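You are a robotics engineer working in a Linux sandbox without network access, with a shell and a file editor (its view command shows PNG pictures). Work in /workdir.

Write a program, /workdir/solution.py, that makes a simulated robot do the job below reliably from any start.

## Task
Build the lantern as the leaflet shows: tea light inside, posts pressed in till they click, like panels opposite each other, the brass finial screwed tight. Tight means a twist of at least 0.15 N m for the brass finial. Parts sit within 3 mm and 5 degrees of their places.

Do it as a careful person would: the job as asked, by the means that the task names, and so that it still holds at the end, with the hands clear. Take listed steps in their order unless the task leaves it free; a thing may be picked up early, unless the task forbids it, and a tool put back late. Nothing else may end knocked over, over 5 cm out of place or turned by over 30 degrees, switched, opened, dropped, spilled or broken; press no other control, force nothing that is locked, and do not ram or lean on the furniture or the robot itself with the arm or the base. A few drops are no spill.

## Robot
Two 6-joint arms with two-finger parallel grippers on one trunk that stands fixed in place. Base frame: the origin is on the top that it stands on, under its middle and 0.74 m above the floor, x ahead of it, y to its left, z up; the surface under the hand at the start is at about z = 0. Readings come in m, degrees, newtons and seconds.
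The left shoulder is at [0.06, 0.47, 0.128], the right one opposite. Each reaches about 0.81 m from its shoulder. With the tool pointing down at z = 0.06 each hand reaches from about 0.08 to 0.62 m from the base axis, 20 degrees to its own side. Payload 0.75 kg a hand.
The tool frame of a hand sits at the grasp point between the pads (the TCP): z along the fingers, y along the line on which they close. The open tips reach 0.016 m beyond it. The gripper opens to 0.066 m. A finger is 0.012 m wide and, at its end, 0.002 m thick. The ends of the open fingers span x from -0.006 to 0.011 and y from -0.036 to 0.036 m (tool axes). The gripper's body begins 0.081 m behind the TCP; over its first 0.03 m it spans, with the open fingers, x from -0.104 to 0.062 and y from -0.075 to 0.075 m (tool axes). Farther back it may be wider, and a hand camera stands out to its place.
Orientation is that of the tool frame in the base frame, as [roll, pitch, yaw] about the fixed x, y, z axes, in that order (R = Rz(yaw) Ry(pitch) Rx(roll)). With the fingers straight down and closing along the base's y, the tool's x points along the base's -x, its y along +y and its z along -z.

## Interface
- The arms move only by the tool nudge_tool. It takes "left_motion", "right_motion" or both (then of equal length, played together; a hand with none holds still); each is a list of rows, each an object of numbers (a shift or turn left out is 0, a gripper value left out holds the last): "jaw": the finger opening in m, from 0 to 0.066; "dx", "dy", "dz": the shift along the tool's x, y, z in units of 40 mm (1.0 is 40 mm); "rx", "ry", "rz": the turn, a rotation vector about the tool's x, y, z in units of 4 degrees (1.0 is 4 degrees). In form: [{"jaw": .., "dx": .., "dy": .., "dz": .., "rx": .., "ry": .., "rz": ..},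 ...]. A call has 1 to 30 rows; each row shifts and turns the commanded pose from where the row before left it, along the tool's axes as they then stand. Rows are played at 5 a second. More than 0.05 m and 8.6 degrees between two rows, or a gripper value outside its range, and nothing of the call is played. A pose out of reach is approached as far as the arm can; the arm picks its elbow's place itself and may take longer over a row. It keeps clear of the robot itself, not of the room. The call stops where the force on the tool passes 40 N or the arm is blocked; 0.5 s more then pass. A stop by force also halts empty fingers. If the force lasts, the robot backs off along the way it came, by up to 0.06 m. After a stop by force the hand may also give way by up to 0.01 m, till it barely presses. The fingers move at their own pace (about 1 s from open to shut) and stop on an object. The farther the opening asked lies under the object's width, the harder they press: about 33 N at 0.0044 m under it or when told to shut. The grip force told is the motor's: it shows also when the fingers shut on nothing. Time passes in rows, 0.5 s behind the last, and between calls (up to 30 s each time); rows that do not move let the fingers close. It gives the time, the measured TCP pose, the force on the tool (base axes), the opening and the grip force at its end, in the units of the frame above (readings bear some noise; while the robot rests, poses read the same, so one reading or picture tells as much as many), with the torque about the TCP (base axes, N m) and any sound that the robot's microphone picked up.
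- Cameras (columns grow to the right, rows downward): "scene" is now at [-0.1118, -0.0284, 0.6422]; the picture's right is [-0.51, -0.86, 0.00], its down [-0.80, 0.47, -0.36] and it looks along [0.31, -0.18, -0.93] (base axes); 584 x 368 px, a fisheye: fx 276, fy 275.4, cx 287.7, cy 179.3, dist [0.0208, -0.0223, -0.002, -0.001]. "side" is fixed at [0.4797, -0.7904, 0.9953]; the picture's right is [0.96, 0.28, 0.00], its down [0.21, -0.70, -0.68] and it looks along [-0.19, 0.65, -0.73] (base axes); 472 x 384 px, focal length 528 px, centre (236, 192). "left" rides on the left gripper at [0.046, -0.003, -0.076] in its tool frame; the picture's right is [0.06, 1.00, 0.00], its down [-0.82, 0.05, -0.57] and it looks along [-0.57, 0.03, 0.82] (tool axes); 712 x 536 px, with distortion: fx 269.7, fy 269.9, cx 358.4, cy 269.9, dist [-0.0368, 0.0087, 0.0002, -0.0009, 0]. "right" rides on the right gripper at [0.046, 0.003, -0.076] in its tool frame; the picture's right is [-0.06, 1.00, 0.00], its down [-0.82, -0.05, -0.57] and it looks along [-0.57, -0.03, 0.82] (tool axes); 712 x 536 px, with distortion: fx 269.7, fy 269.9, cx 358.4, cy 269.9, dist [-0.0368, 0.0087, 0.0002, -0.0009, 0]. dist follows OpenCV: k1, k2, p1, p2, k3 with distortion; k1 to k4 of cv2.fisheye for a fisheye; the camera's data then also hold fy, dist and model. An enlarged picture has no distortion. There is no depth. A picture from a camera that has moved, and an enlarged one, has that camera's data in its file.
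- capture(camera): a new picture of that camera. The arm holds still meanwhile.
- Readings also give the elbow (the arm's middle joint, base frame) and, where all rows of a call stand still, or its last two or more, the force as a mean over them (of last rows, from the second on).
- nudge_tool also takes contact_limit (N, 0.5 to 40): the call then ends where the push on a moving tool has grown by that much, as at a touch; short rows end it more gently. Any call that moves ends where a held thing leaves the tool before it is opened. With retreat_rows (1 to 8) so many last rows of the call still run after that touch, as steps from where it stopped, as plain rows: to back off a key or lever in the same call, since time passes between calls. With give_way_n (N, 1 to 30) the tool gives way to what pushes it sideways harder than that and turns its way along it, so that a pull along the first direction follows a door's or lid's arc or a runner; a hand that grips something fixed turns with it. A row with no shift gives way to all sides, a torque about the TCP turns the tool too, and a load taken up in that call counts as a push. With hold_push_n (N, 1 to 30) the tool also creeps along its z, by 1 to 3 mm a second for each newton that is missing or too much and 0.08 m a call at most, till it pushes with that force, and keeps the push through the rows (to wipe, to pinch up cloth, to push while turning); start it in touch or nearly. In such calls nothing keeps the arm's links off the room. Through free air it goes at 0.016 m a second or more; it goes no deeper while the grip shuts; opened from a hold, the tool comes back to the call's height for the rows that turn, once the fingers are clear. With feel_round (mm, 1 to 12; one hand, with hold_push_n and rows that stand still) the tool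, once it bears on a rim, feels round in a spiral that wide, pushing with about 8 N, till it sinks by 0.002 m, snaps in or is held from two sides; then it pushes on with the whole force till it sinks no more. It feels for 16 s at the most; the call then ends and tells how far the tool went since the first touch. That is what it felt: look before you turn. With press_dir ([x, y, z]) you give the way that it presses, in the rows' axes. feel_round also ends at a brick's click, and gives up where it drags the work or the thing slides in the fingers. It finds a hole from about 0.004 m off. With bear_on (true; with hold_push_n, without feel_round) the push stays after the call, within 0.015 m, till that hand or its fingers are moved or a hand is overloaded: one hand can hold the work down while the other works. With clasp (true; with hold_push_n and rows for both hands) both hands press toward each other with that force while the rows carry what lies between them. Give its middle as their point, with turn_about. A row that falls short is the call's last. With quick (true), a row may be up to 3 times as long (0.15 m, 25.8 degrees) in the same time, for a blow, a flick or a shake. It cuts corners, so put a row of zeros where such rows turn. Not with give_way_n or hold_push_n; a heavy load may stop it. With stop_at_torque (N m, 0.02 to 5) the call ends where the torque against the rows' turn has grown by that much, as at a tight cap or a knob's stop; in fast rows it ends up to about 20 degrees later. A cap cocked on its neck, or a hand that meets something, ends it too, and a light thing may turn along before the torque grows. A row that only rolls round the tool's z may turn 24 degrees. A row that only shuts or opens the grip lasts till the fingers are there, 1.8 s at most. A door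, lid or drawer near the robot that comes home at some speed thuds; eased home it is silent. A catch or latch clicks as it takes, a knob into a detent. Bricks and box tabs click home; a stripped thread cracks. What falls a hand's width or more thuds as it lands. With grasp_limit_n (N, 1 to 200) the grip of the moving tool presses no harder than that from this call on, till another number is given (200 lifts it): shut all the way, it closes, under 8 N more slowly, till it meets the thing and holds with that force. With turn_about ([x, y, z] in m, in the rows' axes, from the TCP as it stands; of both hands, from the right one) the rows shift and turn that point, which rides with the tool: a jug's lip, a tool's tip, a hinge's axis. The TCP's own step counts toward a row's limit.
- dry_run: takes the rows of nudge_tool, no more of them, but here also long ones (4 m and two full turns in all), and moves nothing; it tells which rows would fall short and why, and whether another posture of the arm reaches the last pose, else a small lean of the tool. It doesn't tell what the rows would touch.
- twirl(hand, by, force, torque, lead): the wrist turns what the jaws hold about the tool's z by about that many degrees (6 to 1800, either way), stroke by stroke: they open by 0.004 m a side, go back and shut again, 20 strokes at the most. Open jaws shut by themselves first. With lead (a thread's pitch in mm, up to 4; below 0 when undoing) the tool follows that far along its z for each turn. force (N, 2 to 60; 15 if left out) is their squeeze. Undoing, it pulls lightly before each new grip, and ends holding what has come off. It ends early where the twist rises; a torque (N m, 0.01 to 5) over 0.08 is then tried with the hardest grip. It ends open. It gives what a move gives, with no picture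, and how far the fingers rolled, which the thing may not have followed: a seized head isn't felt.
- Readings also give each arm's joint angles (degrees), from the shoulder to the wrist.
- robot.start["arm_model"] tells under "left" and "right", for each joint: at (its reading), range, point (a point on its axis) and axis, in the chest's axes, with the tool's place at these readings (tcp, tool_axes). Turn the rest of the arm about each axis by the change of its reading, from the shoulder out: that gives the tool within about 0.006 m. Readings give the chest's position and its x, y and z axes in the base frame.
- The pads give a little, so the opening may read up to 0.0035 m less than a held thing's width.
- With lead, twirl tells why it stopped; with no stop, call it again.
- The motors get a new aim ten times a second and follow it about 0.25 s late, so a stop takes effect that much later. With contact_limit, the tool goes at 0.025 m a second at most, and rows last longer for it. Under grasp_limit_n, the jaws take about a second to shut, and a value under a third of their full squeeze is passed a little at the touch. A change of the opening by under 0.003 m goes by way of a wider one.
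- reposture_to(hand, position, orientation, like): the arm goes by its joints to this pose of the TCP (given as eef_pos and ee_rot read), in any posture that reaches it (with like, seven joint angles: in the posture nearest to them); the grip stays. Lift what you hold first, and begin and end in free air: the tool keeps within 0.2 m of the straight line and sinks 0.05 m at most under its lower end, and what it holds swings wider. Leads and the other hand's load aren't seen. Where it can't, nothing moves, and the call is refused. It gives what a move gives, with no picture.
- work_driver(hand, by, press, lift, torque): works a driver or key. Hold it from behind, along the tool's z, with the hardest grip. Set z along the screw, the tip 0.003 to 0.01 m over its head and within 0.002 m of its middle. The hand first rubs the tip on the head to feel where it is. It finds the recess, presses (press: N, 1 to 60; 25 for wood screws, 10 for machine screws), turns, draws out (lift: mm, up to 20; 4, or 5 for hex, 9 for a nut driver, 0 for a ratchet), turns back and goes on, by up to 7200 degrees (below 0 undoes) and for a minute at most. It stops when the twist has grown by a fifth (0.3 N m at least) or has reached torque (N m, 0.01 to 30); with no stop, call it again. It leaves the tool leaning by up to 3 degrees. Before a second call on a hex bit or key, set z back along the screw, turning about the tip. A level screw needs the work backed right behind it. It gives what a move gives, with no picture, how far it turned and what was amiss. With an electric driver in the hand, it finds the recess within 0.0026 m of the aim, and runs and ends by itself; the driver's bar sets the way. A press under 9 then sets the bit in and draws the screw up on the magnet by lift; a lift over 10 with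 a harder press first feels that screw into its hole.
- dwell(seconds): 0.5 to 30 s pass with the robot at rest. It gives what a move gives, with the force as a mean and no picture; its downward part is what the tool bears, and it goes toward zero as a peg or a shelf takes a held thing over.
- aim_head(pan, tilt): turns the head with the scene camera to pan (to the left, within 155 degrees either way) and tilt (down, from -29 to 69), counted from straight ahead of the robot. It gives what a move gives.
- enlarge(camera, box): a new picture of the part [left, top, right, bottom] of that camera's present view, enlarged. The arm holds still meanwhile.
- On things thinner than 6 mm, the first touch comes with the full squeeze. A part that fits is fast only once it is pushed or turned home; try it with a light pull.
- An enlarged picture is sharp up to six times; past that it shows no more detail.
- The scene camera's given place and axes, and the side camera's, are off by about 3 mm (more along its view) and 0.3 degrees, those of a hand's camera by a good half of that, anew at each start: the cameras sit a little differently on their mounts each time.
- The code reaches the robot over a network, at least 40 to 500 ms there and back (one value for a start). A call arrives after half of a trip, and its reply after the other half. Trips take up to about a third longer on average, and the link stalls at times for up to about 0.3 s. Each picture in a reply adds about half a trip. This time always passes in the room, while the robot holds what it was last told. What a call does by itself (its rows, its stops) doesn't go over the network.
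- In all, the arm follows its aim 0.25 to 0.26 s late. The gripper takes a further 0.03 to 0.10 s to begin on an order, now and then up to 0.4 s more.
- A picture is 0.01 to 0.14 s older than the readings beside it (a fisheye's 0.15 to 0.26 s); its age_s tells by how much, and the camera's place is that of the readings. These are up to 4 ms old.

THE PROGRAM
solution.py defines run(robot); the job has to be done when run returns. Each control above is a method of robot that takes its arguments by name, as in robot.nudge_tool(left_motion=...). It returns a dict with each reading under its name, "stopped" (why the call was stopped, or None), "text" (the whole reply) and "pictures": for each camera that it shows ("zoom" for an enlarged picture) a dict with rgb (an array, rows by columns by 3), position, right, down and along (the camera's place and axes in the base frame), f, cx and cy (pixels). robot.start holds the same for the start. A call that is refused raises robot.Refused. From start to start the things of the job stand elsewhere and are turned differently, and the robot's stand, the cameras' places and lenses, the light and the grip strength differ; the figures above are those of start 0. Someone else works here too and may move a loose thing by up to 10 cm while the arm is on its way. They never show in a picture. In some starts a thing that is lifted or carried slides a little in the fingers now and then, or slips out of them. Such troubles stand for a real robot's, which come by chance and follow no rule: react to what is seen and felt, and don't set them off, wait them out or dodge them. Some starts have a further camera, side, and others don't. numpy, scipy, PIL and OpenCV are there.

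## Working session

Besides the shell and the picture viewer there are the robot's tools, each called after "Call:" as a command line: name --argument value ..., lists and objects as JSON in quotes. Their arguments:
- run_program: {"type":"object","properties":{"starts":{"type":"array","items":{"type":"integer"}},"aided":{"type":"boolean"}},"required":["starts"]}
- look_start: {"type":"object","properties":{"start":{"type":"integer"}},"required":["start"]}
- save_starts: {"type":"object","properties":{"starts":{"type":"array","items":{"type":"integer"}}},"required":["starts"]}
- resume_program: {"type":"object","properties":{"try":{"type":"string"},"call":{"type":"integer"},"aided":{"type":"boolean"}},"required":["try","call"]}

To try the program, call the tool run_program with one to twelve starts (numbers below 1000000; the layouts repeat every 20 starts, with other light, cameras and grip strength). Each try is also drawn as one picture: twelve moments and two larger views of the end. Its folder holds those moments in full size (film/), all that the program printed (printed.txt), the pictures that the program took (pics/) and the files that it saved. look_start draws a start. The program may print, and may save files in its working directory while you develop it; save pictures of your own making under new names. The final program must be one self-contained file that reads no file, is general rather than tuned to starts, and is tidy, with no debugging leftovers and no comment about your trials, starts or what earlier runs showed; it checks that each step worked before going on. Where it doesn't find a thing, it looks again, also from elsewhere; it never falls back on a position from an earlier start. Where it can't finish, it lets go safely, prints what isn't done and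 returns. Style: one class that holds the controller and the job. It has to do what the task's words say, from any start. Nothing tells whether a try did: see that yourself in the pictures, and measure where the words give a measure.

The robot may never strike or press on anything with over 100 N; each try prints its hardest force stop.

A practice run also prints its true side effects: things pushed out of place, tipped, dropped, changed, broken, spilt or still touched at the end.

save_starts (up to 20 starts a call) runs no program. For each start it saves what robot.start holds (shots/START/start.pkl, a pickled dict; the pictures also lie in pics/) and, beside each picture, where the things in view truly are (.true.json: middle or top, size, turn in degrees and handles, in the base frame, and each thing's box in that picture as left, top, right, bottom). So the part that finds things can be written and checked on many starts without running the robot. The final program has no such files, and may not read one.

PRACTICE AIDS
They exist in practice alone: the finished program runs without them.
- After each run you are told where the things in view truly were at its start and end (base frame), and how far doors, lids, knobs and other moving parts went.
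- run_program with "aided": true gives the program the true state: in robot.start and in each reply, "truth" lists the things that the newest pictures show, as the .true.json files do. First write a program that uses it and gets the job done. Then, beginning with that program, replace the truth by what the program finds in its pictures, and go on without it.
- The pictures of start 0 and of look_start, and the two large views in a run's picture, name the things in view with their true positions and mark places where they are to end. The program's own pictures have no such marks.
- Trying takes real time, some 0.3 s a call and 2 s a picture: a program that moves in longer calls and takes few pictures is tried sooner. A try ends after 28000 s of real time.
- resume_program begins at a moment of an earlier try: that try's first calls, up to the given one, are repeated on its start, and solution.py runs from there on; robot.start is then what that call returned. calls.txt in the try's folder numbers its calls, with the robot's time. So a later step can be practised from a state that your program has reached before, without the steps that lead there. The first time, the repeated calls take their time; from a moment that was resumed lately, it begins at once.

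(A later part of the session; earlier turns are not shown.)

```bash
cd /workdir; cat src/b_vision.py; cat src/c_arm.py
```

```text
# ---------------------------------------------------------------------------- pictures

def lens_pose(picture):
    result = pose(picture["position"])
    axes = np.array([picture["right"], picture["down"], picture["along"]]).T
    result[:3, :3] = Rotation.from_matrix(axes).as_matrix()
    return result


def raw_pixels(picture, local):
    """Where points in the camera's frame lie in its plain, distorted picture."""
    side = np.linalg.norm(local[:, :2], axis=1, keepdims=True) + 1e-9
    angle = np.arctan2(side, local[:, 2:])
    first, second = picture.get("dist", (0, 0))[:2]
    radius = angle if picture.get("model") == "fisheye" else np.tan(np.minimum(angle, 1.1))
    radius = radius * (1 + first * radius ** 2 + second * radius ** 4)
    return local[:, :2] / side * radius * picture["f"] + [picture["cx"], picture["cy"]]


def pixels(view, points):
    local = (points - view.lens[:3, 3]) @ view.lens[:3, :3]
    return local[..., :2] / np.maximum(local[..., 2:], 1e-3) * view.f + view.centre


def rays(view, spots):
    flat = (spots - view.centre) / view.f
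    return unit(np.concatenate([flat, np.ones_like(flat[..., :1])], -1))


def on_plane(lens, directions, height=MAT):
    """Where rays of the camera meet a level plane, and after what length."""
    directions = directions @ lens[:3, :3].T
    lengths = (height - lens[2, 3]) / np.minimum(directions[..., 2], -1e-3)
    return lens[:3, 3] + directions * lengths[..., None], lengths


def sample(image, spots):
    spots = spots.astype(np.float32)
    return cv2.remap(image, spots[..., 0], spots[..., 1], cv2.INTER_LINEAR, borderMode=cv2.BORDER_REPLICATE)


def within(view, spots, margin=3):
    return ((spots > margin) & (spots < np.array(view.rgb.shape[1::-1]) - 1 - margin)).all(-1)


def disc(size):
    return cv2.getStructuringElement(cv2.MORPH_ELLIPSE, (int(size) | 1,) * 2)


def bare_mat(points, eye, margin=0.0):
    """Which points of the mat's plane are mat that the board's own fittings leave in sight."""
    def inside(where, solid, extra):
        low, high = solid.corners.min(0)[:2], solid.corners.max(0)[:2]
        return ((where[..., :2] > low - extra) & (where[..., :2] < high + extra)).all(-1)
    bare = inside(points, BOARD, -margin)
    for solid in (SHAPES["base"].solids[0], HOLDER, RACK):
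        for share in (0, 0.018 / (eye[2] - MAT)):
            bare &= ~inside(points + (eye - points) * share, solid, margin)
    return bare


def grid_lines(view):
    """Rays to points on the mat's bright lines, which way each line runs, their weights, and rays to the mat."""
    height, width = view.rgb.shape[:2]
    logs = np.log(view.rgb.astype(np.float32) + 8)
    coarse = rays(view, np.stack(np.meshgrid(np.arange(2, width, 4), np.arange(2, height, 4)), -1))
    ground, lengths = on_plane(view.lens, coarse)
    smooth = cv2.GaussianBlur(logs, (0, 0), 1.5)
    green, light = smooth[..., 1] - smooth[..., 0], smooth[..., 1]
    likely = bare_mat(ground, view.lens[:3, 3], 0.005) & (light[2::4, 2::4] > np.log(60))
    if likely.sum() < 50:
        return None
    level = np.percentile(green[2::4, 2::4][likely], 70)
    usual = np.median(light[2::4, 2::4][likely & (green[2::4, 2::4] > level - 0.03)])
    blur = max(1.0, view.f * 0.01 / np.median(lengths[likely]) / 14)
    mat = ((green > level - 0.06) & (light > usual - 0.5)).astype(np.uint8)
    mat = cv2.morphologyEx(mat, cv2.MORPH_CLOSE, disc(3 * blur))
    row, column = np.nonzero(cv2.erode(mat, disc(6 * blur)))
    grey = cv2.GaussianBlur(logs.mean(-1), (0, 0), blur)
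    gx, gy, xx, yy, xy = [cv2.Sobel(grey, cv2.CV_32F, a, b)[row, column] / scale
                          for a, b, scale in ((1, 0, 8), (0, 1, 8), (2, 0, 4), (0, 2, 4), (1, 1, 4))]
    spread = np.hypot((xx - yy) / 2, xy)
    bend = (xx + yy) / 2 - spread
    angle = 0.5 * np.arctan2(-2 * xy, yy - xx)
    across = np.c_[np.cos(angle), np.sin(angle)]
    offset = across * (-(gx * across[:, 0] + gy * across[:, 1]) / np.minimum(bend, -1e-9))[:, None]
    crest = np.flatnonzero((bend * blur ** 2 < -0.006) & (abs(offset).max(1) < 0.55) & (spread > -0.3 * bend))
    if len(crest) < 200:
        return None
    crest = np.random.default_rng(0).permutation(crest)[:6000]
    spots = np.c_[column, row][crest] + offset[crest]
    directions = rays(view, spots)
    planes = unit(np.cross(directions, rays(view, spots + across[crest, ::-1] * [-1, 1]))) @ view.lens[:3, :3].T
    square = abs(planes[:, :2]).min(1) < 0.22
    weights = np.minimum(bend[crest] / np.median(bend[crest]), 2.0)
    return SimpleNamespace(rays=directions[square], axes=abs(planes[square, :2]).argmax(1), weights=weights[square],
                           blur=blur, mat=coarse[cv2.erode(mat, disc(3))[2::4, 2::4] > 0])


def off_grid(values, axes):
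    return (values - GRID_START[axes] + PITCH[axes] / 2) % PITCH[axes] - PITCH[axes] / 2


def grow_grid(view, lines, patch, middle):
    """Fits the camera's pose to a patch of grid lines and then, as it gets surer, to all of them."""
    each, axes = np.arange(len(lines.axes)), lines.axes
    ground = on_plane(view.lens, lines.rays)[0]
    warps = np.stack(np.meshgrid(*[np.arange(-0.16, 0.161, 0.02)] * 2), -1).reshape(-1, 2)
    goal = np.zeros(len(axes))
    for axis in (0, 1):
        chosen = patch & (axes == axis)
        spans = (warps + np.eye(2)[axis]) @ (ground[chosen] - middle)[:, :2].T
        waves = np.exp(2j * np.pi * spans / PITCH[axis]) @ lines.weights[chosen]
        best = abs(waves).argmax()
        start = middle[axis] - off_grid(middle[axis] + np.angle(waves[best]) / 2 / np.pi * PITCH[axis], axis)
        goal[chosen] = start + spans[best]
    patch = patch & (abs(off_grid(goal, axes)) < 0.002)
    goal -= off_grid(goal, axes)
    lens, prior = view.lens, np.diag([0.02 ** -2] * 3 + [0.07 ** -2] * 3)
    certainty = prior
    for turn in range(14):
        ground, lengths = on_plane(lens, lines.rays)
        reach = ground - lens[:3, 3]
        pull = np.eye(3)[axes]
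        pull[:, 2] = -reach[each, axes] / np.minimum(reach[:, 2], -0.005)
        slopes = np.c_[pull, np.cross(reach, pull)]
        noise = np.linalg.norm(pull, axis=1) * lengths / view.f * lines.blur
        if turn < 3:
            errors = ground[each, axes] - goal
            weights = patch / (1 + (errors / 0.003) ** 2)
        else:
            errors = off_grid(ground[each, axes], axes)
            doubt = (slopes @ np.linalg.inv(certainty) * slopes).sum(1)
            weights = (doubt < MM ** 2) / (1 + errors ** 2 / ((0.6 * noise) ** 2 + doubt)) ** 2
        weights = weights * lines.weights / noise ** 2
        certainty = slopes.T @ (slopes * weights[:, None]) + prior
        lens = moved(lens, -np.linalg.solve(certainty, slopes.T @ (weights * errors) + prior @ gap(view.lens, lens)))
    return lens, np.linalg.inv(certainty), np.mean(abs(errors) < np.minimum(0.8 * noise, MM))


def locate(view, squares=0):
    """The camera's true pose and its covariance, from the mat's grid.

    The pose in view.lens must be right to half a square, or to so many squares more; then the mat's outline decides.
    """
    lines = grid_lines(view)
    if lines is None or len(lines.axes) < 150:
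        return None
    ground, lengths = on_plane(view.lens, lines.rays)
    seeds = ground[::max(1, len(ground) // 60)]
    near = np.linalg.norm(ground - seeds[:, None], axis=2) < 0.025
    merits = np.minimum(*[near @ (lines.weights * (lines.axes == axis) * lengths) for axis in (0, 1)])
    for _ in range(4):
        best = merits.argmax()
        lens, covariance, agreeing = grow_grid(view, lines, near[best], seeds[best])
        if agreeing > 0.7:
            break
        merits = merits * (np.linalg.norm(seeds - seeds[best], axis=1) > 0.03)
    else:
        return None
    if squares:
        mat = on_plane(lens, lines.mat[::max(1, len(lines.mat) // 3000)])[0]
        steps = range(-squares, squares + 1)
        shifts = np.array([(x * PITCH[0], y * PITCH[1], 0) for x in steps for y in steps])
        lens[:3, 3] += shifts[np.argmax([bare_mat(mat + shift, lens[:3, 3] + shift).sum() for shift in shifts])]
    return lens, covariance


def edge_image(view):
    """The picture without the grid's thin lines, in tones whose steps weigh alike in light and shade."""
    line = view.f * 0.0011 / max(view.lens[2, 3] * 1.2, 0.1) + 2.5
    tones = cv2.GaussianBlur(np.sqrt(view.rgb.astype(np.float32) + 4), (0, 0), 0.7)
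    return cv2.morphologyEx(tones, cv2.MORPH_OPEN, disc(line))


def edges_near(view, form, frame, spread):
    """For each edge point of a shape in sight: the picture's steps across it, and how the pose moves it."""
    eye = view.lens[:3, 3]
    local_eye = carry(inverse(frame), eye)
    facing = np.einsum("nkj,nj->nk", form.faces, unit(local_eye - form.points))
    crease = (form.faces[:, 0] * form.faces[:, 1]).sum(1)
    drawn = (facing.max(1) > 0) & ((facing.min(1) < 0) | (crease < 0.6) | (crease > 0.9999))
    points = carry(frame, form.points)
    chosen = np.flatnonzero(drawn & within(view, pixels(view, points)))
    chosen = chosen[in_sight(form.points[chosen], local_eye, form.solids)]
    chosen = chosen[in_sight(points[chosen], eye, view.screens)]
    if len(chosen) < 8:
        return None
    points, outline = points[chosen], facing[chosen].min(1) < 0
    spots = pixels(view, points)
    along = unit(pixels(view, points + form.tangents[chosen] @ frame[:3, :3].T * 1e-4) - spots)
    across = along[:, ::-1] * [1, -1]
    pull = np.stack([((pixels(view, points + 1e-5 * axis) - spots) * across).sum(1) / 1e-5 for axis in np.eye(3)], 1)
    slopes = np.c_[pull, np.cross(points - frame[:3, 3], pull)]
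    reach = int(np.clip(3 * np.linalg.norm(slopes @ spread, axis=1).max(), 5, 70))
    offsets = np.arange(-reach - 2, reach + 3)
    line = spots[:, None] + offsets[:, None] * across[:, None]
    profile = sum(sample(view.tones, line + shift * along[:, None]) for shift in (-2, 0, 2)) / 3
    steps = np.sqrt(((profile[:, 2:] - profile[:, :-2]) ** 2).mean(2))
    before, here, after = steps[:, :-2], steps[:, 1:-1], steps[:, 2:]
    places = offsets[2:-2] + (before - after) / np.minimum(2 * (before + after - 2 * here), -1e-6)
    strengths = np.where(outline[:, None], here / (here + 1.5), 0.4 * here / (here + 0.4))
    outward = np.sign((pull * (form.faces[chosen].sum(1) @ frame[:3, :3].T)).sum(1))
    brighter = (profile[:, 3:-1] - profile[:, 1:-3]).sum(2) * outward[:, None] > 0
    strengths = np.where(brighter | ~(outline & form.dark[chosen])[:, None], strengths, np.minimum(strengths, 0.25))
    strengths = strengths * ((here >= before) & (here > after))
    best = np.argsort(-strengths / (1 + (offsets[2:-2] / reach) ** 2), 1)[:, :4]
    return slopes, np.take_along_axis(places, best, 1).clip(-99, 99), np.take_along_axis(strengths, best, 1)


def fit(form, guess, spread, views):
    """The pose near the guess at which the shape's edges lie on the pictures' edges.

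    The columns of spread are the likely errors of the guess.  A random search that narrows down comes first and
    least squares end it.  The result holds the pose, how well the edges match (0 to 1) and the covariance.
    """
    random = np.random.default_rng(0)
    mean, root = np.zeros(6), np.eye(6)
    for stage in range(5):
        frame, start = moved(guess, spread @ mean), mean
        found = [edges_near(view, form, frame, spread @ root) for view in views]
        found = [each for each in found if each]
        if not found:
            return SimpleNamespace(pose=guess, match=0.0, points=0, covariance=spread @ spread.T)
        slopes, places, strengths = [np.concatenate(column) for column in zip(*found)]
        slopes = slopes @ spread
        if stage < 3:
            some = random.permutation(len(slopes))[:300]
            for _ in range(3):
                trials = mean + random.standard_normal((300, 6)) @ root.T
                slack = 1.0 + 0.4 * np.linalg.norm(slopes[some] @ root, axis=1)
                misses = (((trials - start) @ slopes[some].T)[..., None] - places[some]) / slack[:, None]
                scores = (strengths[some] / (1 + misses ** 2)).max(2).mean(1) - 0.002 * (trials ** 2).sum(1)
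                best = trials[np.argsort(-scores)[:20]]
                mean = best.mean(0)
                root = np.linalg.cholesky(0.85 * np.cov(best.T) + 0.15 * root @ root.T)
            continue
        for _ in range(4):
            misses = places - (slopes @ (mean - start))[:, None]
            votes = strengths / (1 + (misses / 1.2) ** 2) ** 2
            nearest = votes.argmax(1)[:, None]
            weights = np.take_along_axis(votes * strengths, nearest, 1)[:, 0]
            certainty = slopes.T @ (slopes * weights[:, None]) * 0.5 + np.eye(6)
            pull = 0.5 * slopes.T @ (weights * np.take_along_axis(misses, nearest, 1)[:, 0]) - mean
            mean = mean + np.linalg.solve(certainty, pull)
        root = np.linalg.cholesky(np.linalg.inv(certainty))
    return SimpleNamespace(pose=moved(guess, spread @ mean), points=len(slopes),
                           match=(strengths / (1 + (misses / 1.5) ** 2)).max(1).mean(),
                           covariance=spread @ root @ root.T @ spread.T)


def doubt(shifts, turns, axes=np.eye(4), about=(0, 0, 0)):
    """A spread for fit(): errors in mm and degrees along some axes, turning about a point beside the origin."""
    spread = np.zeros((6, 6))
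    spread[:3, :3] = axes[:3, :3] * np.array(shifts) * MM
    spread[3:, 3:] = axes[:3, :3] * np.array(turns) * DEG
    spread[:3, 3:] = np.cross(about, spread[3:, 3:].T).T
    return spread


# ---------------------------------------------------------------------------- the controller

JOINT_AXES = np.eye(3)[[2, 1, 1, 2, 1, 2]]
JOINT_RANGE = np.array([[-170, -88, 9, -110, 10, -168], [170, 78, 160, 110, 122, 168]]) * DEG
FRICTION = np.array([0.35, 0.48, 0.38, 0.14, 0.12, 0.26]) * DEG
LEVERS = np.array([0.55, 0.55, 0.4, 0.25, 0.25, 0.2])
WIDEST = 0.066
BACK = 0.045
AWAY = 0.02
HOVER = 0.01


def grasp(yaw, tilt, at=(0, 0, 0)):
    """The tool's pose with its pads at a point and its fingers leaning from straight down toward a bearing."""
    result = pose(turn=(0, 0, yaw)) @ pose(turn=(0, 180 - tilt, 0))
    result[:3, 3] = at - result[:3, :3] @ PAD
    return result


def reachable(joints):
    return ((joints > JOINT_RANGE[0]) & (joints < JOINT_RANGE[1])).all()


def new_part(kind, frame=None):
    """A part of the kit: its pose if known, its pose in the tool's frame while held, and in the base's once fitted."""
    return SimpleNamespace(kind=kind, shape=SHAPES[kind], pose=frame, hold=None, seat=None)


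class Unfinished(Exception):
    """The job can't go on."""


class Mishap(Exception):
    """A step went wrong, and is worth another try."""


class Lantern:
    def __init__(self, robot):
        self.robot = robot
        self.readings = dict(robot.start)
        self.plain = dict(robot.start["pictures"])
        self.stand = np.eye(4)
        self.scene = None
        self.parts = {}
< truncated lines 307-357 >
...mes):
        """What turns a read pose into the true one in the board's frame, at this posture."""
        result = self.stand
        for frame, error in zip(frames, self.arms[hand].errors):
            result = result @ frame @ moved(np.eye(4), error) @ inverse(frame)
        return result

    def tool_at(self, hand, joints):
        frames = self.links(hand, joints)
        return self.warp(hand, frames[:7]) @ frames[7]

    def posture(self, hand):
        return self.joints(hand, self.read_pose(hand))

    def tool(self, hand):
        return self.tool_at(hand, self.posture(hand))

    def posture_for(self, hand, tool, rounds=3):
        """The joint readings at which the tool truly has this pose."""
        joints = self.joints(hand, inverse(self.stand) @ tool)
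        for _ in range(rounds):
            joints = self.joints(hand, inverse(self.warp(hand, self.links(hand, joints)[:7])) @ tool)
        return joints

    def lens_frames(self, hand, read_lens):
        return self.links(hand, self.joints(hand, read_lens @ inverse(self.arms[hand].mount)))[:7] + [read_lens]

    def calibrate(self, hand, read_lens, true_lens, covariance):
        """Adds a sighting of the grid and finds the small errors of the links that explain all sightings best."""
        arm = self.arms[hand]
        noise = np.linalg.inv(np.linalg.cholesky(covariance + np.diag([0.35 * MM] * 3 + [0.07 * DEG] * 3) ** 2))
        frames = self.lens_frames(hand, read_lens)
        slopes = np.hstack([doubt([1 / MM] * 3, [1 / DEG] * 3, self.stand @ frame,
                                  self.stand[:3, :3] @ (frame - read_lens)[:3, 3]) for frame in frames])
        arm.sightings.append((frames, true_lens, noise, noise @ slopes * arm.error_sizes))
        slopes = np.vstack([sighting[3] for sighting in arm.sightings])
        for _ in range(2):
            misses = np.concatenate([noise @ gap(self.warp(hand, frames) @ frames[7], seen)
                                     for frames, seen, noise, _ in arm.sightings])
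            step = np.linalg.solve(slopes.T @ slopes + np.eye(48), slopes.T @ misses - arm.errors.ravel() / arm.error_sizes)
            arm.errors = arm.errors + (step * arm.error_sizes).reshape(8, 6)

    # ------------------------------------------------------------------------ moving

    def rows(self, hand, aims):
        rows, arm = [], self.arms[hand]
        for aim in aims:
            step = gap(arm.aim, aim)
            count = int(max(np.linalg.norm(step[:3]) / 0.045, np.linalg.norm(step[3:]) / (8 * DEG))) + 1
            for _ in range(count):
                local = (step.reshape(2, 3) / count) @ arm.aim[:3, :3] / [[0.04], [4 * DEG]]
                rows.append(dict(zip(("dx", "dy", "dz", "rx", "ry", "rz"), local.ravel().tolist())))
                arm.aim = moved(arm.aim, step / count)
        return rows

    def play(self, hand, aims, jaw=None, **options):
        rows = self.rows(hand, aims)
        if jaw is not None:
            rows[0]["jaw"] = float(jaw)
        for first in range(0, len(rows), 30):
            reply = self.ask("nudge_tool", **{hand + "_motion": rows[first:first + 30]}, **options)
            if reply["stopped"]:
                break
        return reply

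    def follow(self, hand, path, jaw=None, learn=True, **options):
        """Moves through postures, aiming beyond each by what friction and weight hold the joints back."""
        arm, start = self.arms[hand], self.posture(hand)
        ways = np.clip(np.diff([start, *path], axis=0) * min(len(path), 6) / (0.08 * DEG), -1, 1)
        aims = [self.links(hand, joints + arm.sag + 0.7 * FRICTION * way)[7] for joints, way in zip(path, ways)]
        reply = self.play(hand, aims, jaw, **options)
        if learn and not reply["stopped"]:
            end = self.posture(hand)
            lag = self.joints(hand, arm.aim) - end
            slid = (abs(ways[-1]) == 1) & (abs(end - start) > 0.1 * DEG)
            arm.sag = np.clip(arm.sag + 0.3 * slid * (lag - 0.7 * FRICTION * ways[-1] - arm.sag), lag - FRICTION, lag + FRICTION)
            arm.sag = np.clip(arm.sag, -1.5 * DEG, 1.5 * DEG)
        return reply

    def line(self, hand, start, goal, pace):
        """Postures along a straight line of the tool, so far apart, ending gently."""
        step = gap(start, goal)
        count = int(max(np.linalg.norm(step[:3]), 0.2 * np.linalg.norm(step[3:])) / pace) + 1
        shares = [*np.arange(1, count) / count, *([1 - 0.3 / count] if count > 1 else []), 1]
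        return [self.posture_for(hand, moved(start, step * share)) for share in shares]

    def glide(self, hand, goal, pace=0.012, **options):
        return self.follow(hand, self.line(hand, self.tool(hand), goal, pace), **options)

    def settle(self, hand, goal, point=PAD, across=0.6 * MM, along=1.0 * MM, turn=0.6, tries=6):
        """Brings a point of the tool to its place until the readings agree."""
        for _ in range(tries):
            tool = self.tool(hand)
            miss = carry(goal, point) - carry(tool, point)
            if np.hypot(*miss[:2]) < across and abs(miss[2]) < along and np.linalg.norm(gap(tool, goal)[3:]) < turn * DEG:
                return True
            self.glide(hand, goal)
        return False

    def rest(self, hand, jaw=None, rows=1):
        """Aims where the arm is, so that it neither creeps nor presses."""
        aim = self.links(hand, self.posture(hand) + self.arms[hand].sag)[7]
        return self.play(hand, [aim] * rows, jaw)

    def set_jaw(self, hand, opening, **options):
        return self.ask("nudge_tool", **{hand + "_motion": [{"jaw": float(opening)}]}, **options)

    # ------------------------------------------------------------------------ keeping clear

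    def fixtures(self):
        pedestals = [placed([PEDESTAL], self.stand @ pose(arm.shoulder * [1, 1, 0]))[0] for arm in self.arms.values()]
        return placed([TABLE, BOARD, HOLDER, RACK] + SURROUNDINGS, np.eye(4)) + placed(MAST, self.stand) + pedestals

    def part_solids(self, without=()):
        return [solid for name, part in self.parts.items() if name not in without and part.pose is not None
                for solid in placed(part.shape.solids, part.pose)]

    def arm_solids(self, hand, lens=True):
        opening, joints = self.readings[hand + "_width"], self.posture(hand)
        frames = self.links(hand, joints)
        gripper = finger(opening, 1) + finger(opening, -1) + PALM + [LENS] * lens
        return (placed(gripper, self.tool_at(hand, joints))
                + placed([prism(-35, 335, 84)], self.stand @ frames[2]) + placed([prism(-35, 335, 84)], self.stand @ frames[3]))

    def obstacles(self, hand, without=()):
        other = HANDS[hand == "left"]
        return self.fixtures() + self.part_solids((*without, self.arms[hand].held)) + self.arm_solids(other)

    def hand_skin(self, opening, load=None):
        """Points on the gripper, and on what it holds, with the room that each needs."""
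        blade = FINGER_SKIN + [0, opening / 2, 0]
        points = np.r_[blade, blade * [1, -1, 1], PALM_SKIN]
        room = np.interp(points[:, 2], (-0.08, 0.0), (0.005, 0.002))
        if load is not None:
            points, room = np.r_[points, load], np.r_[room, np.zeros(len(load))]
        return points, room

    def clearance(self, hand, joints, tool, skin, solids):
        """How far the gripper and the forearm stay from the solids."""
        frames = self.links(hand, joints)
        forearm = carry(self.stand, np.linspace(frames[3][:3, 3], frames[5][:3, 3], 9))
        points, room = np.r_[carry(tool, skin[0]), forearm], np.r_[skin[1], np.full(9, 0.045)]
        near = [solid for solid, far in zip(solids, distances(points[::16], solids).min(0)) if far < 0.11]
        return min((distances(points, near).min(1) - room).min(), 0.05) if near else 0.05

    def load_skin(self, hand):
        part = self.parts.get(self.arms[hand].held)
        return carry(part.hold, part.shape.skin) if part else None

    def route(self, hand, goal, jaw):
        """Postures that lead to a pose by the joints, rising on the way as far as they must to keep clear."""
        start, end = self.posture(hand), self.posture_for(hand, goal)
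        skin = self.hand_skin(max(jaw, self.readings[hand + "_width"]), self.load_skin(hand))
        solids = self.obstacles(hand)

        def room(joints):
            tool = self.tool_at(hand, joints)
            return self.clearance(hand, joints, tool, skin, solids), tool[:3, 3]

        def between(first, second, pace):
            count = int(np.linalg.norm((second - first) * LEVERS) / pace) + 1
            return list(np.linspace(first, second, count + 1)[1:])

        def free(first, second):
            path = between(first, second, 0.02)
            for joints in path[1::3] + path[0::3] + path[2::3]:
                clear, at = room(joints)
                if clear < min(0.02, *[0.8 * near - 2 * MM + 0.1 * np.linalg.norm(at - there) for near, there in ends]):
                    return False
            return True

        def lifts(joints):
            read = self.links(hand, joints)[7]
            inward = unit((self.arms[hand].shoulder - read[:3, 3]) * [1, 1, 0])
            lifted = [self.joints(hand, pose((UP + back * inward) * height) @ read)
                      for height in (0.02, 0.045, 0.075, 0.11, 0.16, 0.22) for back in (0, 0.6)]
            lifted += [joints + np.array([0, -1, 0, 0, 1, 0]) * angle * DEG for angle in (6, 12, 20, 30)]
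            return [joints] + [each for each in lifted if reachable(each) and free(joints, each)]

        ends = [room(start), room(end)]
        vias = (start, end)
        if not free(*vias):
            ups, downs = lifts(start), lifts(end)
            pairs = sorted([(up, down) for up in ups for down in downs],
                           key=lambda pair: np.linalg.norm((np.array(pair) - [start, end]) * LEVERS, axis=1).sum())
            vias = next((pair for pair in pairs if free(*pair)), None)
            if vias is None:
                return None
        path = [start] + between(start, vias[0], 0.02) + between(*vias, 0.04) + between(vias[1], end, 0.02)
        while len(path) > 1 and np.allclose(path[-1], end):
            path.pop()
        return path[1:] + [end + 0.3 * (path[-1] - end), end]

    def travel(self, hand, goal, jaw=None):
        path = self.route(hand, goal, jaw or 0)
        if path is None:
            raise Unfinished(f"the {hand} arm finds no clear way")
        return self.follow(hand, path, jaw)

    def parking(self, hand):
        side = 1 if hand == "left" else -1
        return self.stand @ grasp(-10 * side, 0, self.arms[hand].shoulder + [0.22, -0.02 * side, 0.14])

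    def park(self, hand):
        if np.linalg.norm(gap(self.tool(hand), self.parking(hand))[:3]) > 0.03:
            self.travel(hand, self.parking(hand))

    # ------------------------------------------------------------------------ looking

    def look(self, camera, target, span):
        """An enlarged picture, so many pixels of the plain one wide, around a place."""
        plain = self.plain[camera]
        height, width = plain["rgb"].shape[:2]
        lens = self.scene if camera == "scene" else self.tool(camera) @ self.arms[camera].mount
        half = np.array([span, span if camera == "scene" else span * height / width]) / 2
        middle = np.clip(raw_pixels(plain, carry(inverse(lens), [target]))[0], half, np.array([width, height]) - half)
        box = [int(round(edge)) for edge in np.r_[middle - half, middle + half]]
        picture = self.ask("enlarge", camera=camera, box=box)["pictures"]["zoom"]
        view = SimpleNamespace(rgb=picture["rgb"], f=picture["f"], centre=np.array([picture["cx"], picture["cy"]]) - 0.5,
                               lens=lens, camera=camera, located=False)
        if camera != "scene":
            read = lens_pose(picture)
            view.lens = self.warp(camera, self.lens_frames(camera, read)) @ read
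            sure = len(self.arms[camera].sightings) >= 3
            found = locate(view, 0 if sure else 3)
            if found and (not sure or (abs(gap(view.lens, found[0])) < [4 * MM] * 3 + [DEG] * 3).all()):
                self.calibrate(camera, read, *found)
                view.lens, view.located = found[0], True
            view.posture = self.joints(camera, read @ inverse(self.arms[camera].mount))
        view.tones = edge_image(view)
        view.robot = [solid for hand in HANDS for solid in self.arm_solids(hand, hand != camera)]
        return view

    def measure(self, name, guess, spread, views):
        others = placed([BOARD, HOLDER, RACK], np.eye(4)) + self.part_solids([name])
        for view in views:
            view.screens = others + view.robot
        return fit(self.parts[name].shape, guess, spread, views)

    def find_board(self):
        """Finds the green mat in the scene camera's view, and with its grid the camera's true pose."""
        for pan, tilt in ((0, 62), (12, 56), (-12, 66)):
            self.ask("aim_head", pan=pan, tilt=tilt)
            self.plain["scene"] = self.ask("capture", camera="scene")["pictures"]["scene"]
            self.scene = read = lens_pose(self.plain["scene"])
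            view = self.look("scene", on_plane(read, UP)[0], 280)
            logs = np.log(cv2.GaussianBlur(view.rgb.astype(np.float32), (0, 0), 2) + 8)
            green = (logs[..., 1] - logs[..., 0]) * (logs[..., 1] > np.log(60)) - (logs[..., 1] <= np.log(60))
            cells = np.stack(np.meshgrid(np.arange(-0.5, 0.5, 0.004), np.arange(-0.6, 0.6, 0.004), [MAT], indexing="ij"), -1)[:, :, 0]
            pattern = cells[90:185, 65:235]
            pattern = bare_mat(pattern, UP * 99).astype(np.float32)
            trials = []
            for yaw in range(-15, 16, 3):
                frame = pose((0.3, 0, 0), (0, 0, yaw))
                flat = sample(np.clip(green, *np.percentile(green, (35, 92))).astype(np.float32), pixels(view, carry(frame, cells)))
                _, score, _, (column, row) = cv2.minMaxLoc(cv2.matchTemplate(flat, pattern, cv2.TM_CCOEFF))
                trials.append((score, yaw, frame @ pose(((row - 90) * 0.004, (column - 65) * 0.004, 0))))
            view.lens = inverse(max(trials)[2]) @ read
            found = locate(view, 2)
            if found:
                self.scene = view.lens = found[0]
                origin = on_plane(read, unit(inverse(self.scene)[:3, 3]), 0.0)[0]
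                self.stand = inverse(pose(origin, (0, 0, yaw_of(read @ inverse(self.scene)))))
                self.parts["base"] = new_part("base", pose(UP * MAT))
                self.parts["base"].seat = np.eye(4)
                view.robot = []
                base = self.measure("base", pose(UP * MAT), doubt((2, 2, 0.1), (0.05, 0.05, 1)), [view])
                if base.match > 0.2:
                    self.parts["base"].pose = base.pose
                    return view
        raise Unfinished("the board is not in sight")
```

```bash
cd /workdir; sed -n 36,100p src/c_arm.py; cat src/d_plan.py
```

```text
    """A step went wrong, and is worth another try."""


class Lantern:
    def __init__(self, robot):
        self.robot = robot
        self.readings = dict(robot.start)
        self.plain = dict(robot.start["pictures"])
        self.stand = np.eye(4)
        self.scene = None
        self.parts = {}
        self.steps = list(STEPS)
        self.sounds = []
        self.arms = {hand: self.describe_arm(hand) for hand in HANDS}

    def ask(self, control, **arguments):
        reply = getattr(self.robot, control)(**arguments)
        self.readings.update(reply)
        self.sounds.append(str(reply.get("heard", "")))
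        if "commanded pose is now the measured one" in reply["text"]:
            for hand in HANDS:
                if hand + "_motion" in arguments or hand == arguments.get("hand"):
                    self.arms[hand].aim = self.read_pose(hand)
        return reply

    # ------------------------------------------------------------------------ the arms' model

    def describe_arm(self, hand):
        model = self.robot.start["arm_model"][hand]
        points = np.array([model["point"][joint] for joint in (1, 3, 5)] + [model["tcp"]])
        upper, fore, tool = np.linalg.norm(np.diff(points, axis=0), axis=1)
        errors = np.tile([0.8 * MM] * 3 + [0.1 * DEG] * 3, (8, 1))
        errors[0], errors[7] = [5 * MM] * 3 + [0.6 * DEG] * 3, [1.7 * MM] * 3 + [0.2 * DEG] * 3
        errors[1:7, 3:] += JOINT_AXES * DEG
        read = self.read_pose(hand)
        return SimpleNamespace(shoulder=points[0] + self.readings["chest position"], lengths=(upper, fore, tool),
                               mount=inverse(read) @ lens_pose(self.plain[hand]), aim=read, sag=np.zeros(6),
                               error_sizes=errors.ravel(), errors=np.zeros((8, 6)), sightings=[], held=None)

    def read_pose(self, hand):
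        turn = Rotation.from_euler("xyz", self.readings[hand + "_ee_rot"], degrees=True).as_rotvec(degrees=True)
        return pose(self.readings[hand + "_eef_pos"], turn)

    def links(self, hand, joints):
        """The frames of the arm's foot, its six joints and the tool, as the motors reckon them."""
        upper, fore, tool = self.arms[hand].lengths
        frames = [pose(self.arms[hand].shoulder)]
        for angle, axis, length in zip(joints, JOINT_AXES, (0, 0, upper, fore, 0, 0)):
            frames.append(frames[-1] @ pose(UP * length, axis * angle / DEG))
        return frames + [frames[-1] @ pose(UP * tool)]

    def joints(self, hand, read):
        upper, fore, tool = self.arms[hand].lengths
        x, y, z = read[:3, 3] - tool * read[:3, 2] - self.arms[hand].shoulder
        waist = np.arctan2(y, x)
        elbow = np.arccos(np.clip((x * x + y * y + z * z - upper ** 2 - fore ** 2) / (2 * upper * fore), -1, 1))
        shoulder = np.arctan2(np.hypot(x, y), z) - np.arctan2(fore * np.sin(elbow), upper + fore * np.cos(elbow))
        wrist = (pose(turn=(0, -(shoulder + elbow) / DEG, 0)) @ pose(turn=(0, 0, -waist / DEG)) @ read)[:3, :3]
        return np.array([waist, shoulder, elbow, np.arctan2(wrist[1, 2], wrist[0, 2]),
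                         np.arccos(np.clip(wrist[2, 2], -1, 1)), np.arctan2(wrist[2, 1], -wrist[2, 0])])

    def warp(self, hand, frames):
        """What turns a read pose into the true one in the board's frame, at this posture."""
        result = self.stand
        for frame, error in zip(frames, self.arms[hand].errors):

    # ------------------------------------------------------------------------ planning grips

    def opening_for(self, name):
        return min(self.parts[name].shape.width + 0.016, WIDEST)

    def grips(self, name, frame):
        """The tool's poses in the frame of a part that has this pose, in groups of like ones, the best group first."""
        form = self.parts[name].shape
        if lean_of(frame) > LYING:
            height = form.grips[0][1] * MM
            waist = carry(frame, UP * np.clip(height, 0.010, 0.05))
            waist[2] = max(waist[2], floor_at(waist) + 0.0125)
            bearing = np.arctan2(frame[1, 2], frame[0, 2]) / DEG
            return [[inverse(frame) @ grasp(bearing + flip, tilt, waist)]
                    for flip, tilt in ((180, 52), (0, -42), (180, 40), (0, 0), (180, 0), (0, 25), (180, 25), (0, -25), (180, -25))]
        groups = []
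        for tilt, height in form.grips:
            tips = 0.007 * np.cos(tilt * DEG) + max(0.007 * np.sin(tilt * DEG), -0.005 * np.sin(tilt * DEG))
            groups.append([grasp(yaw, tilt, UP * (height * MM + tips)) for yaw in np.arange(form.turns) * 360 / form.turns])
        return groups

    def strain(self, hand, tool, back, lift, skin, solids, limit):
        """How awkward it is to have the tool here, to draw it back and to raise it, if that is under the limit."""
        joints = self.joints(hand, inverse(self.stand) @ tool)
        if not reachable(joints):
            return None
        poses = [tool] + [tool @ pose(UP * -share * back) for share in (0.2, 0.55, 1)]
        poses += [raised(tool, height) for height in np.linspace(0, lift, int(lift / 0.03) + 2)[1:]]
        error = inverse(self.warp(hand, self.links(hand, joints)[:7]))
        postures = np.array([self.joints(hand, error @ each) for each in poses])
        _, _, elbow, roll, pitch, twist = postures.T / DEG
        effort = ((max(0, 45 - elbow.min()) / 25) ** 2 + (abs(roll).max() / 70) ** 2
                  + (max(0, 35 - pitch.min()) / 15) ** 2 + (abs(twist).max() / 170) ** 4)
        if effort > limit or not reachable(postures):
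            return None
        room = []
        for joints, each in zip(postures, poses):
            room.append(self.clearance(hand, joints, each, skin, solids))
            if room[-1] < 0:
                return None
        effort += 2 * max(0, 1 - min(room[1:]) / 0.008)
        return effort if effort < limit else None

    def easiest(self, hand, name, tools, back, lift, solids, limit=np.inf):
        """The least strain of these poses of the tool at a part, and which of them has it."""
        skin, best = self.hand_skin(self.opening_for(name)), None
        for index, tool in enumerate(tools):
            strain = self.strain(hand, tool, back, lift, skin, solids, best[0] if best else limit)
            best = best if strain is None else (strain, index)
        return best

    def plan(self, name, start, goals, rise, solids, groups=None, limit=np.inf):
        """The hand and grip that suit both taking a part at one pose and setting it down at one of some others."""
        best, form = None, self.parts[name].shape
        for rank, grips in enumerate(groups or self.grips(name, start)):
            if distances(carry(grips[0], PALM_SKIN), form.solids).min() < 0.005:
                continue
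            for hand in HANDS:
                spare = (best.strain if best else limit) - 0.15 * rank
                take = self.easiest(hand, name, [start @ grip for grip in grips], BACK, form.lift, solids, spare)
                put = take and self.easiest(hand, name, [goal @ grips[take[1]] for goal in goals], AWAY, rise, solids,
                                            spare - take[0])
                if put:
                    best = SimpleNamespace(name=name, hand=hand, grip=grips[take[1]], goal=goals[put[1]],
                                           strain=take[0] + put[0] + 0.15 * rank)
        return best

    def site(self, name):
        """The solids that will stand about when a part's turn comes, and the pose of its seat."""
        kinds = [kind for kind, _ in self.steps]
        turn, base = kinds.index(self.parts[name].kind), self.parts["base"].pose
        gone = [other for other, part in self.parts.items() if part.kind in kinds[:turn] and part.seat is None]
        built = [solid for kind, seat in self.steps[:turn] for solid in placed(SHAPES[kind].solids, base @ seat)]
        return self.fixtures() + self.part_solids([name, *gone]) + built, base @ self.steps[turn][1]

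    def plan_fitting(self, name, start, limit=np.inf):
        """A plan that ends with the part in its seat."""
        part, (solids, seat) = self.parts[name], self.site(name)
        rise = part.shape.rims[0] + HOVER
        if lean_of(start) > LYING and part.kind != "post":
            return None
        if part.kind != "finial":
            return self.plan(name, start, turned(seat, part.shape.turns), rise, solids, limit=limit)
        # The wrist screws it on, so it is held along its axis; that leans a little if the arm is too short otherwise.
        for lean, most in ((0, 3), (1.5, 3), (3, 4), (4.5, limit)):
            axes = [unit(np.cross(seat[:3, 3] - carry(self.stand, arm.shoulder), UP)) for arm in self.arms.values()]
            goals = [goal for axis in axes for goal in turned(moved(seat, np.r_[0, 0, 0, axis * lean * DEG]), 6)]
            plan = self.plan(name, start, goals, rise, solids, self.grips(name, start)[:1], most)
            if plan:
                return plan
        return None

    def free_spots(self, name, solids):
        """Level places with room around them that both arms reach, the best first."""
        spots = np.array([(x, y, 0) for x in np.arange(-0.2, 0.17, 0.02) for y in np.arange(-0.26, 0.27, 0.02)])
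        spots[:, 2] = floor_at(spots)
        size = np.linalg.norm(self.parts[name].shape.corners - self.parts[name].shape.corners.mean(0), axis=1).max()
        low, high = [distances(spots + UP * height, solids[2:]).min(1) for height in (0.008, 0.1)]
        reach = np.max([np.linalg.norm(spots - carry(self.stand, arm.shoulder), axis=1) for arm in self.arms.values()], 0)
        level = abs(distances(spots, [BOARD_SIDES])[:, 0]) > size + 0.004
        merit = np.minimum(low - size, 0.04) + np.minimum(high, 0.1) - 0.4 * np.maximum(reach, 0.55)
        merit[~level | (low < size + 0.012)] = -np.inf
        chosen = []
        while len(chosen) < 6 and merit.max() > -np.inf:
            chosen.append(spots[merit.argmax()])
            merit[np.linalg.norm(spots - chosen[-1], axis=1) < 0.06] = -np.inf
        return chosen

    def plan_detour(self, name, start, solids, again=True):
        """A plan that sets the part down somewhere from where it is easier to go on: upright, if it lies."""
        part, lean = self.parts[name], lean_of(start)
        leans = [0] if lean < LYING else [lean] if part.kind == "post" else [max(0, lean - 94), *[lean] * again]
        spots = self.free_spots(name, solids + self.site(name)[0][2:])
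        for lean, spot in [(lean, spot) for lean in leans for spot in spots]:
            goals = [resting(part.shape, spot, yaw, lean) for yaw in range(0, 360, 30)]
            for _ in range(1 if lean < LYING else 6):
                plan = self.plan(name, start, goals, HOVER, solids)
                if not plan:
                    break
                after = plan.goal if lean > LYING else resting(part.shape, spot, yaw_of(plan.goal), 0)
                if self.plan_fitting(name, after, 4) or (lean > LYING and again and self.plan_detour(name, after, solids, False)):
                    return plan
                goals = [goal for goal in goals if abs(gap(goal, plan.goal)).max() > 0.6]
        return None
```

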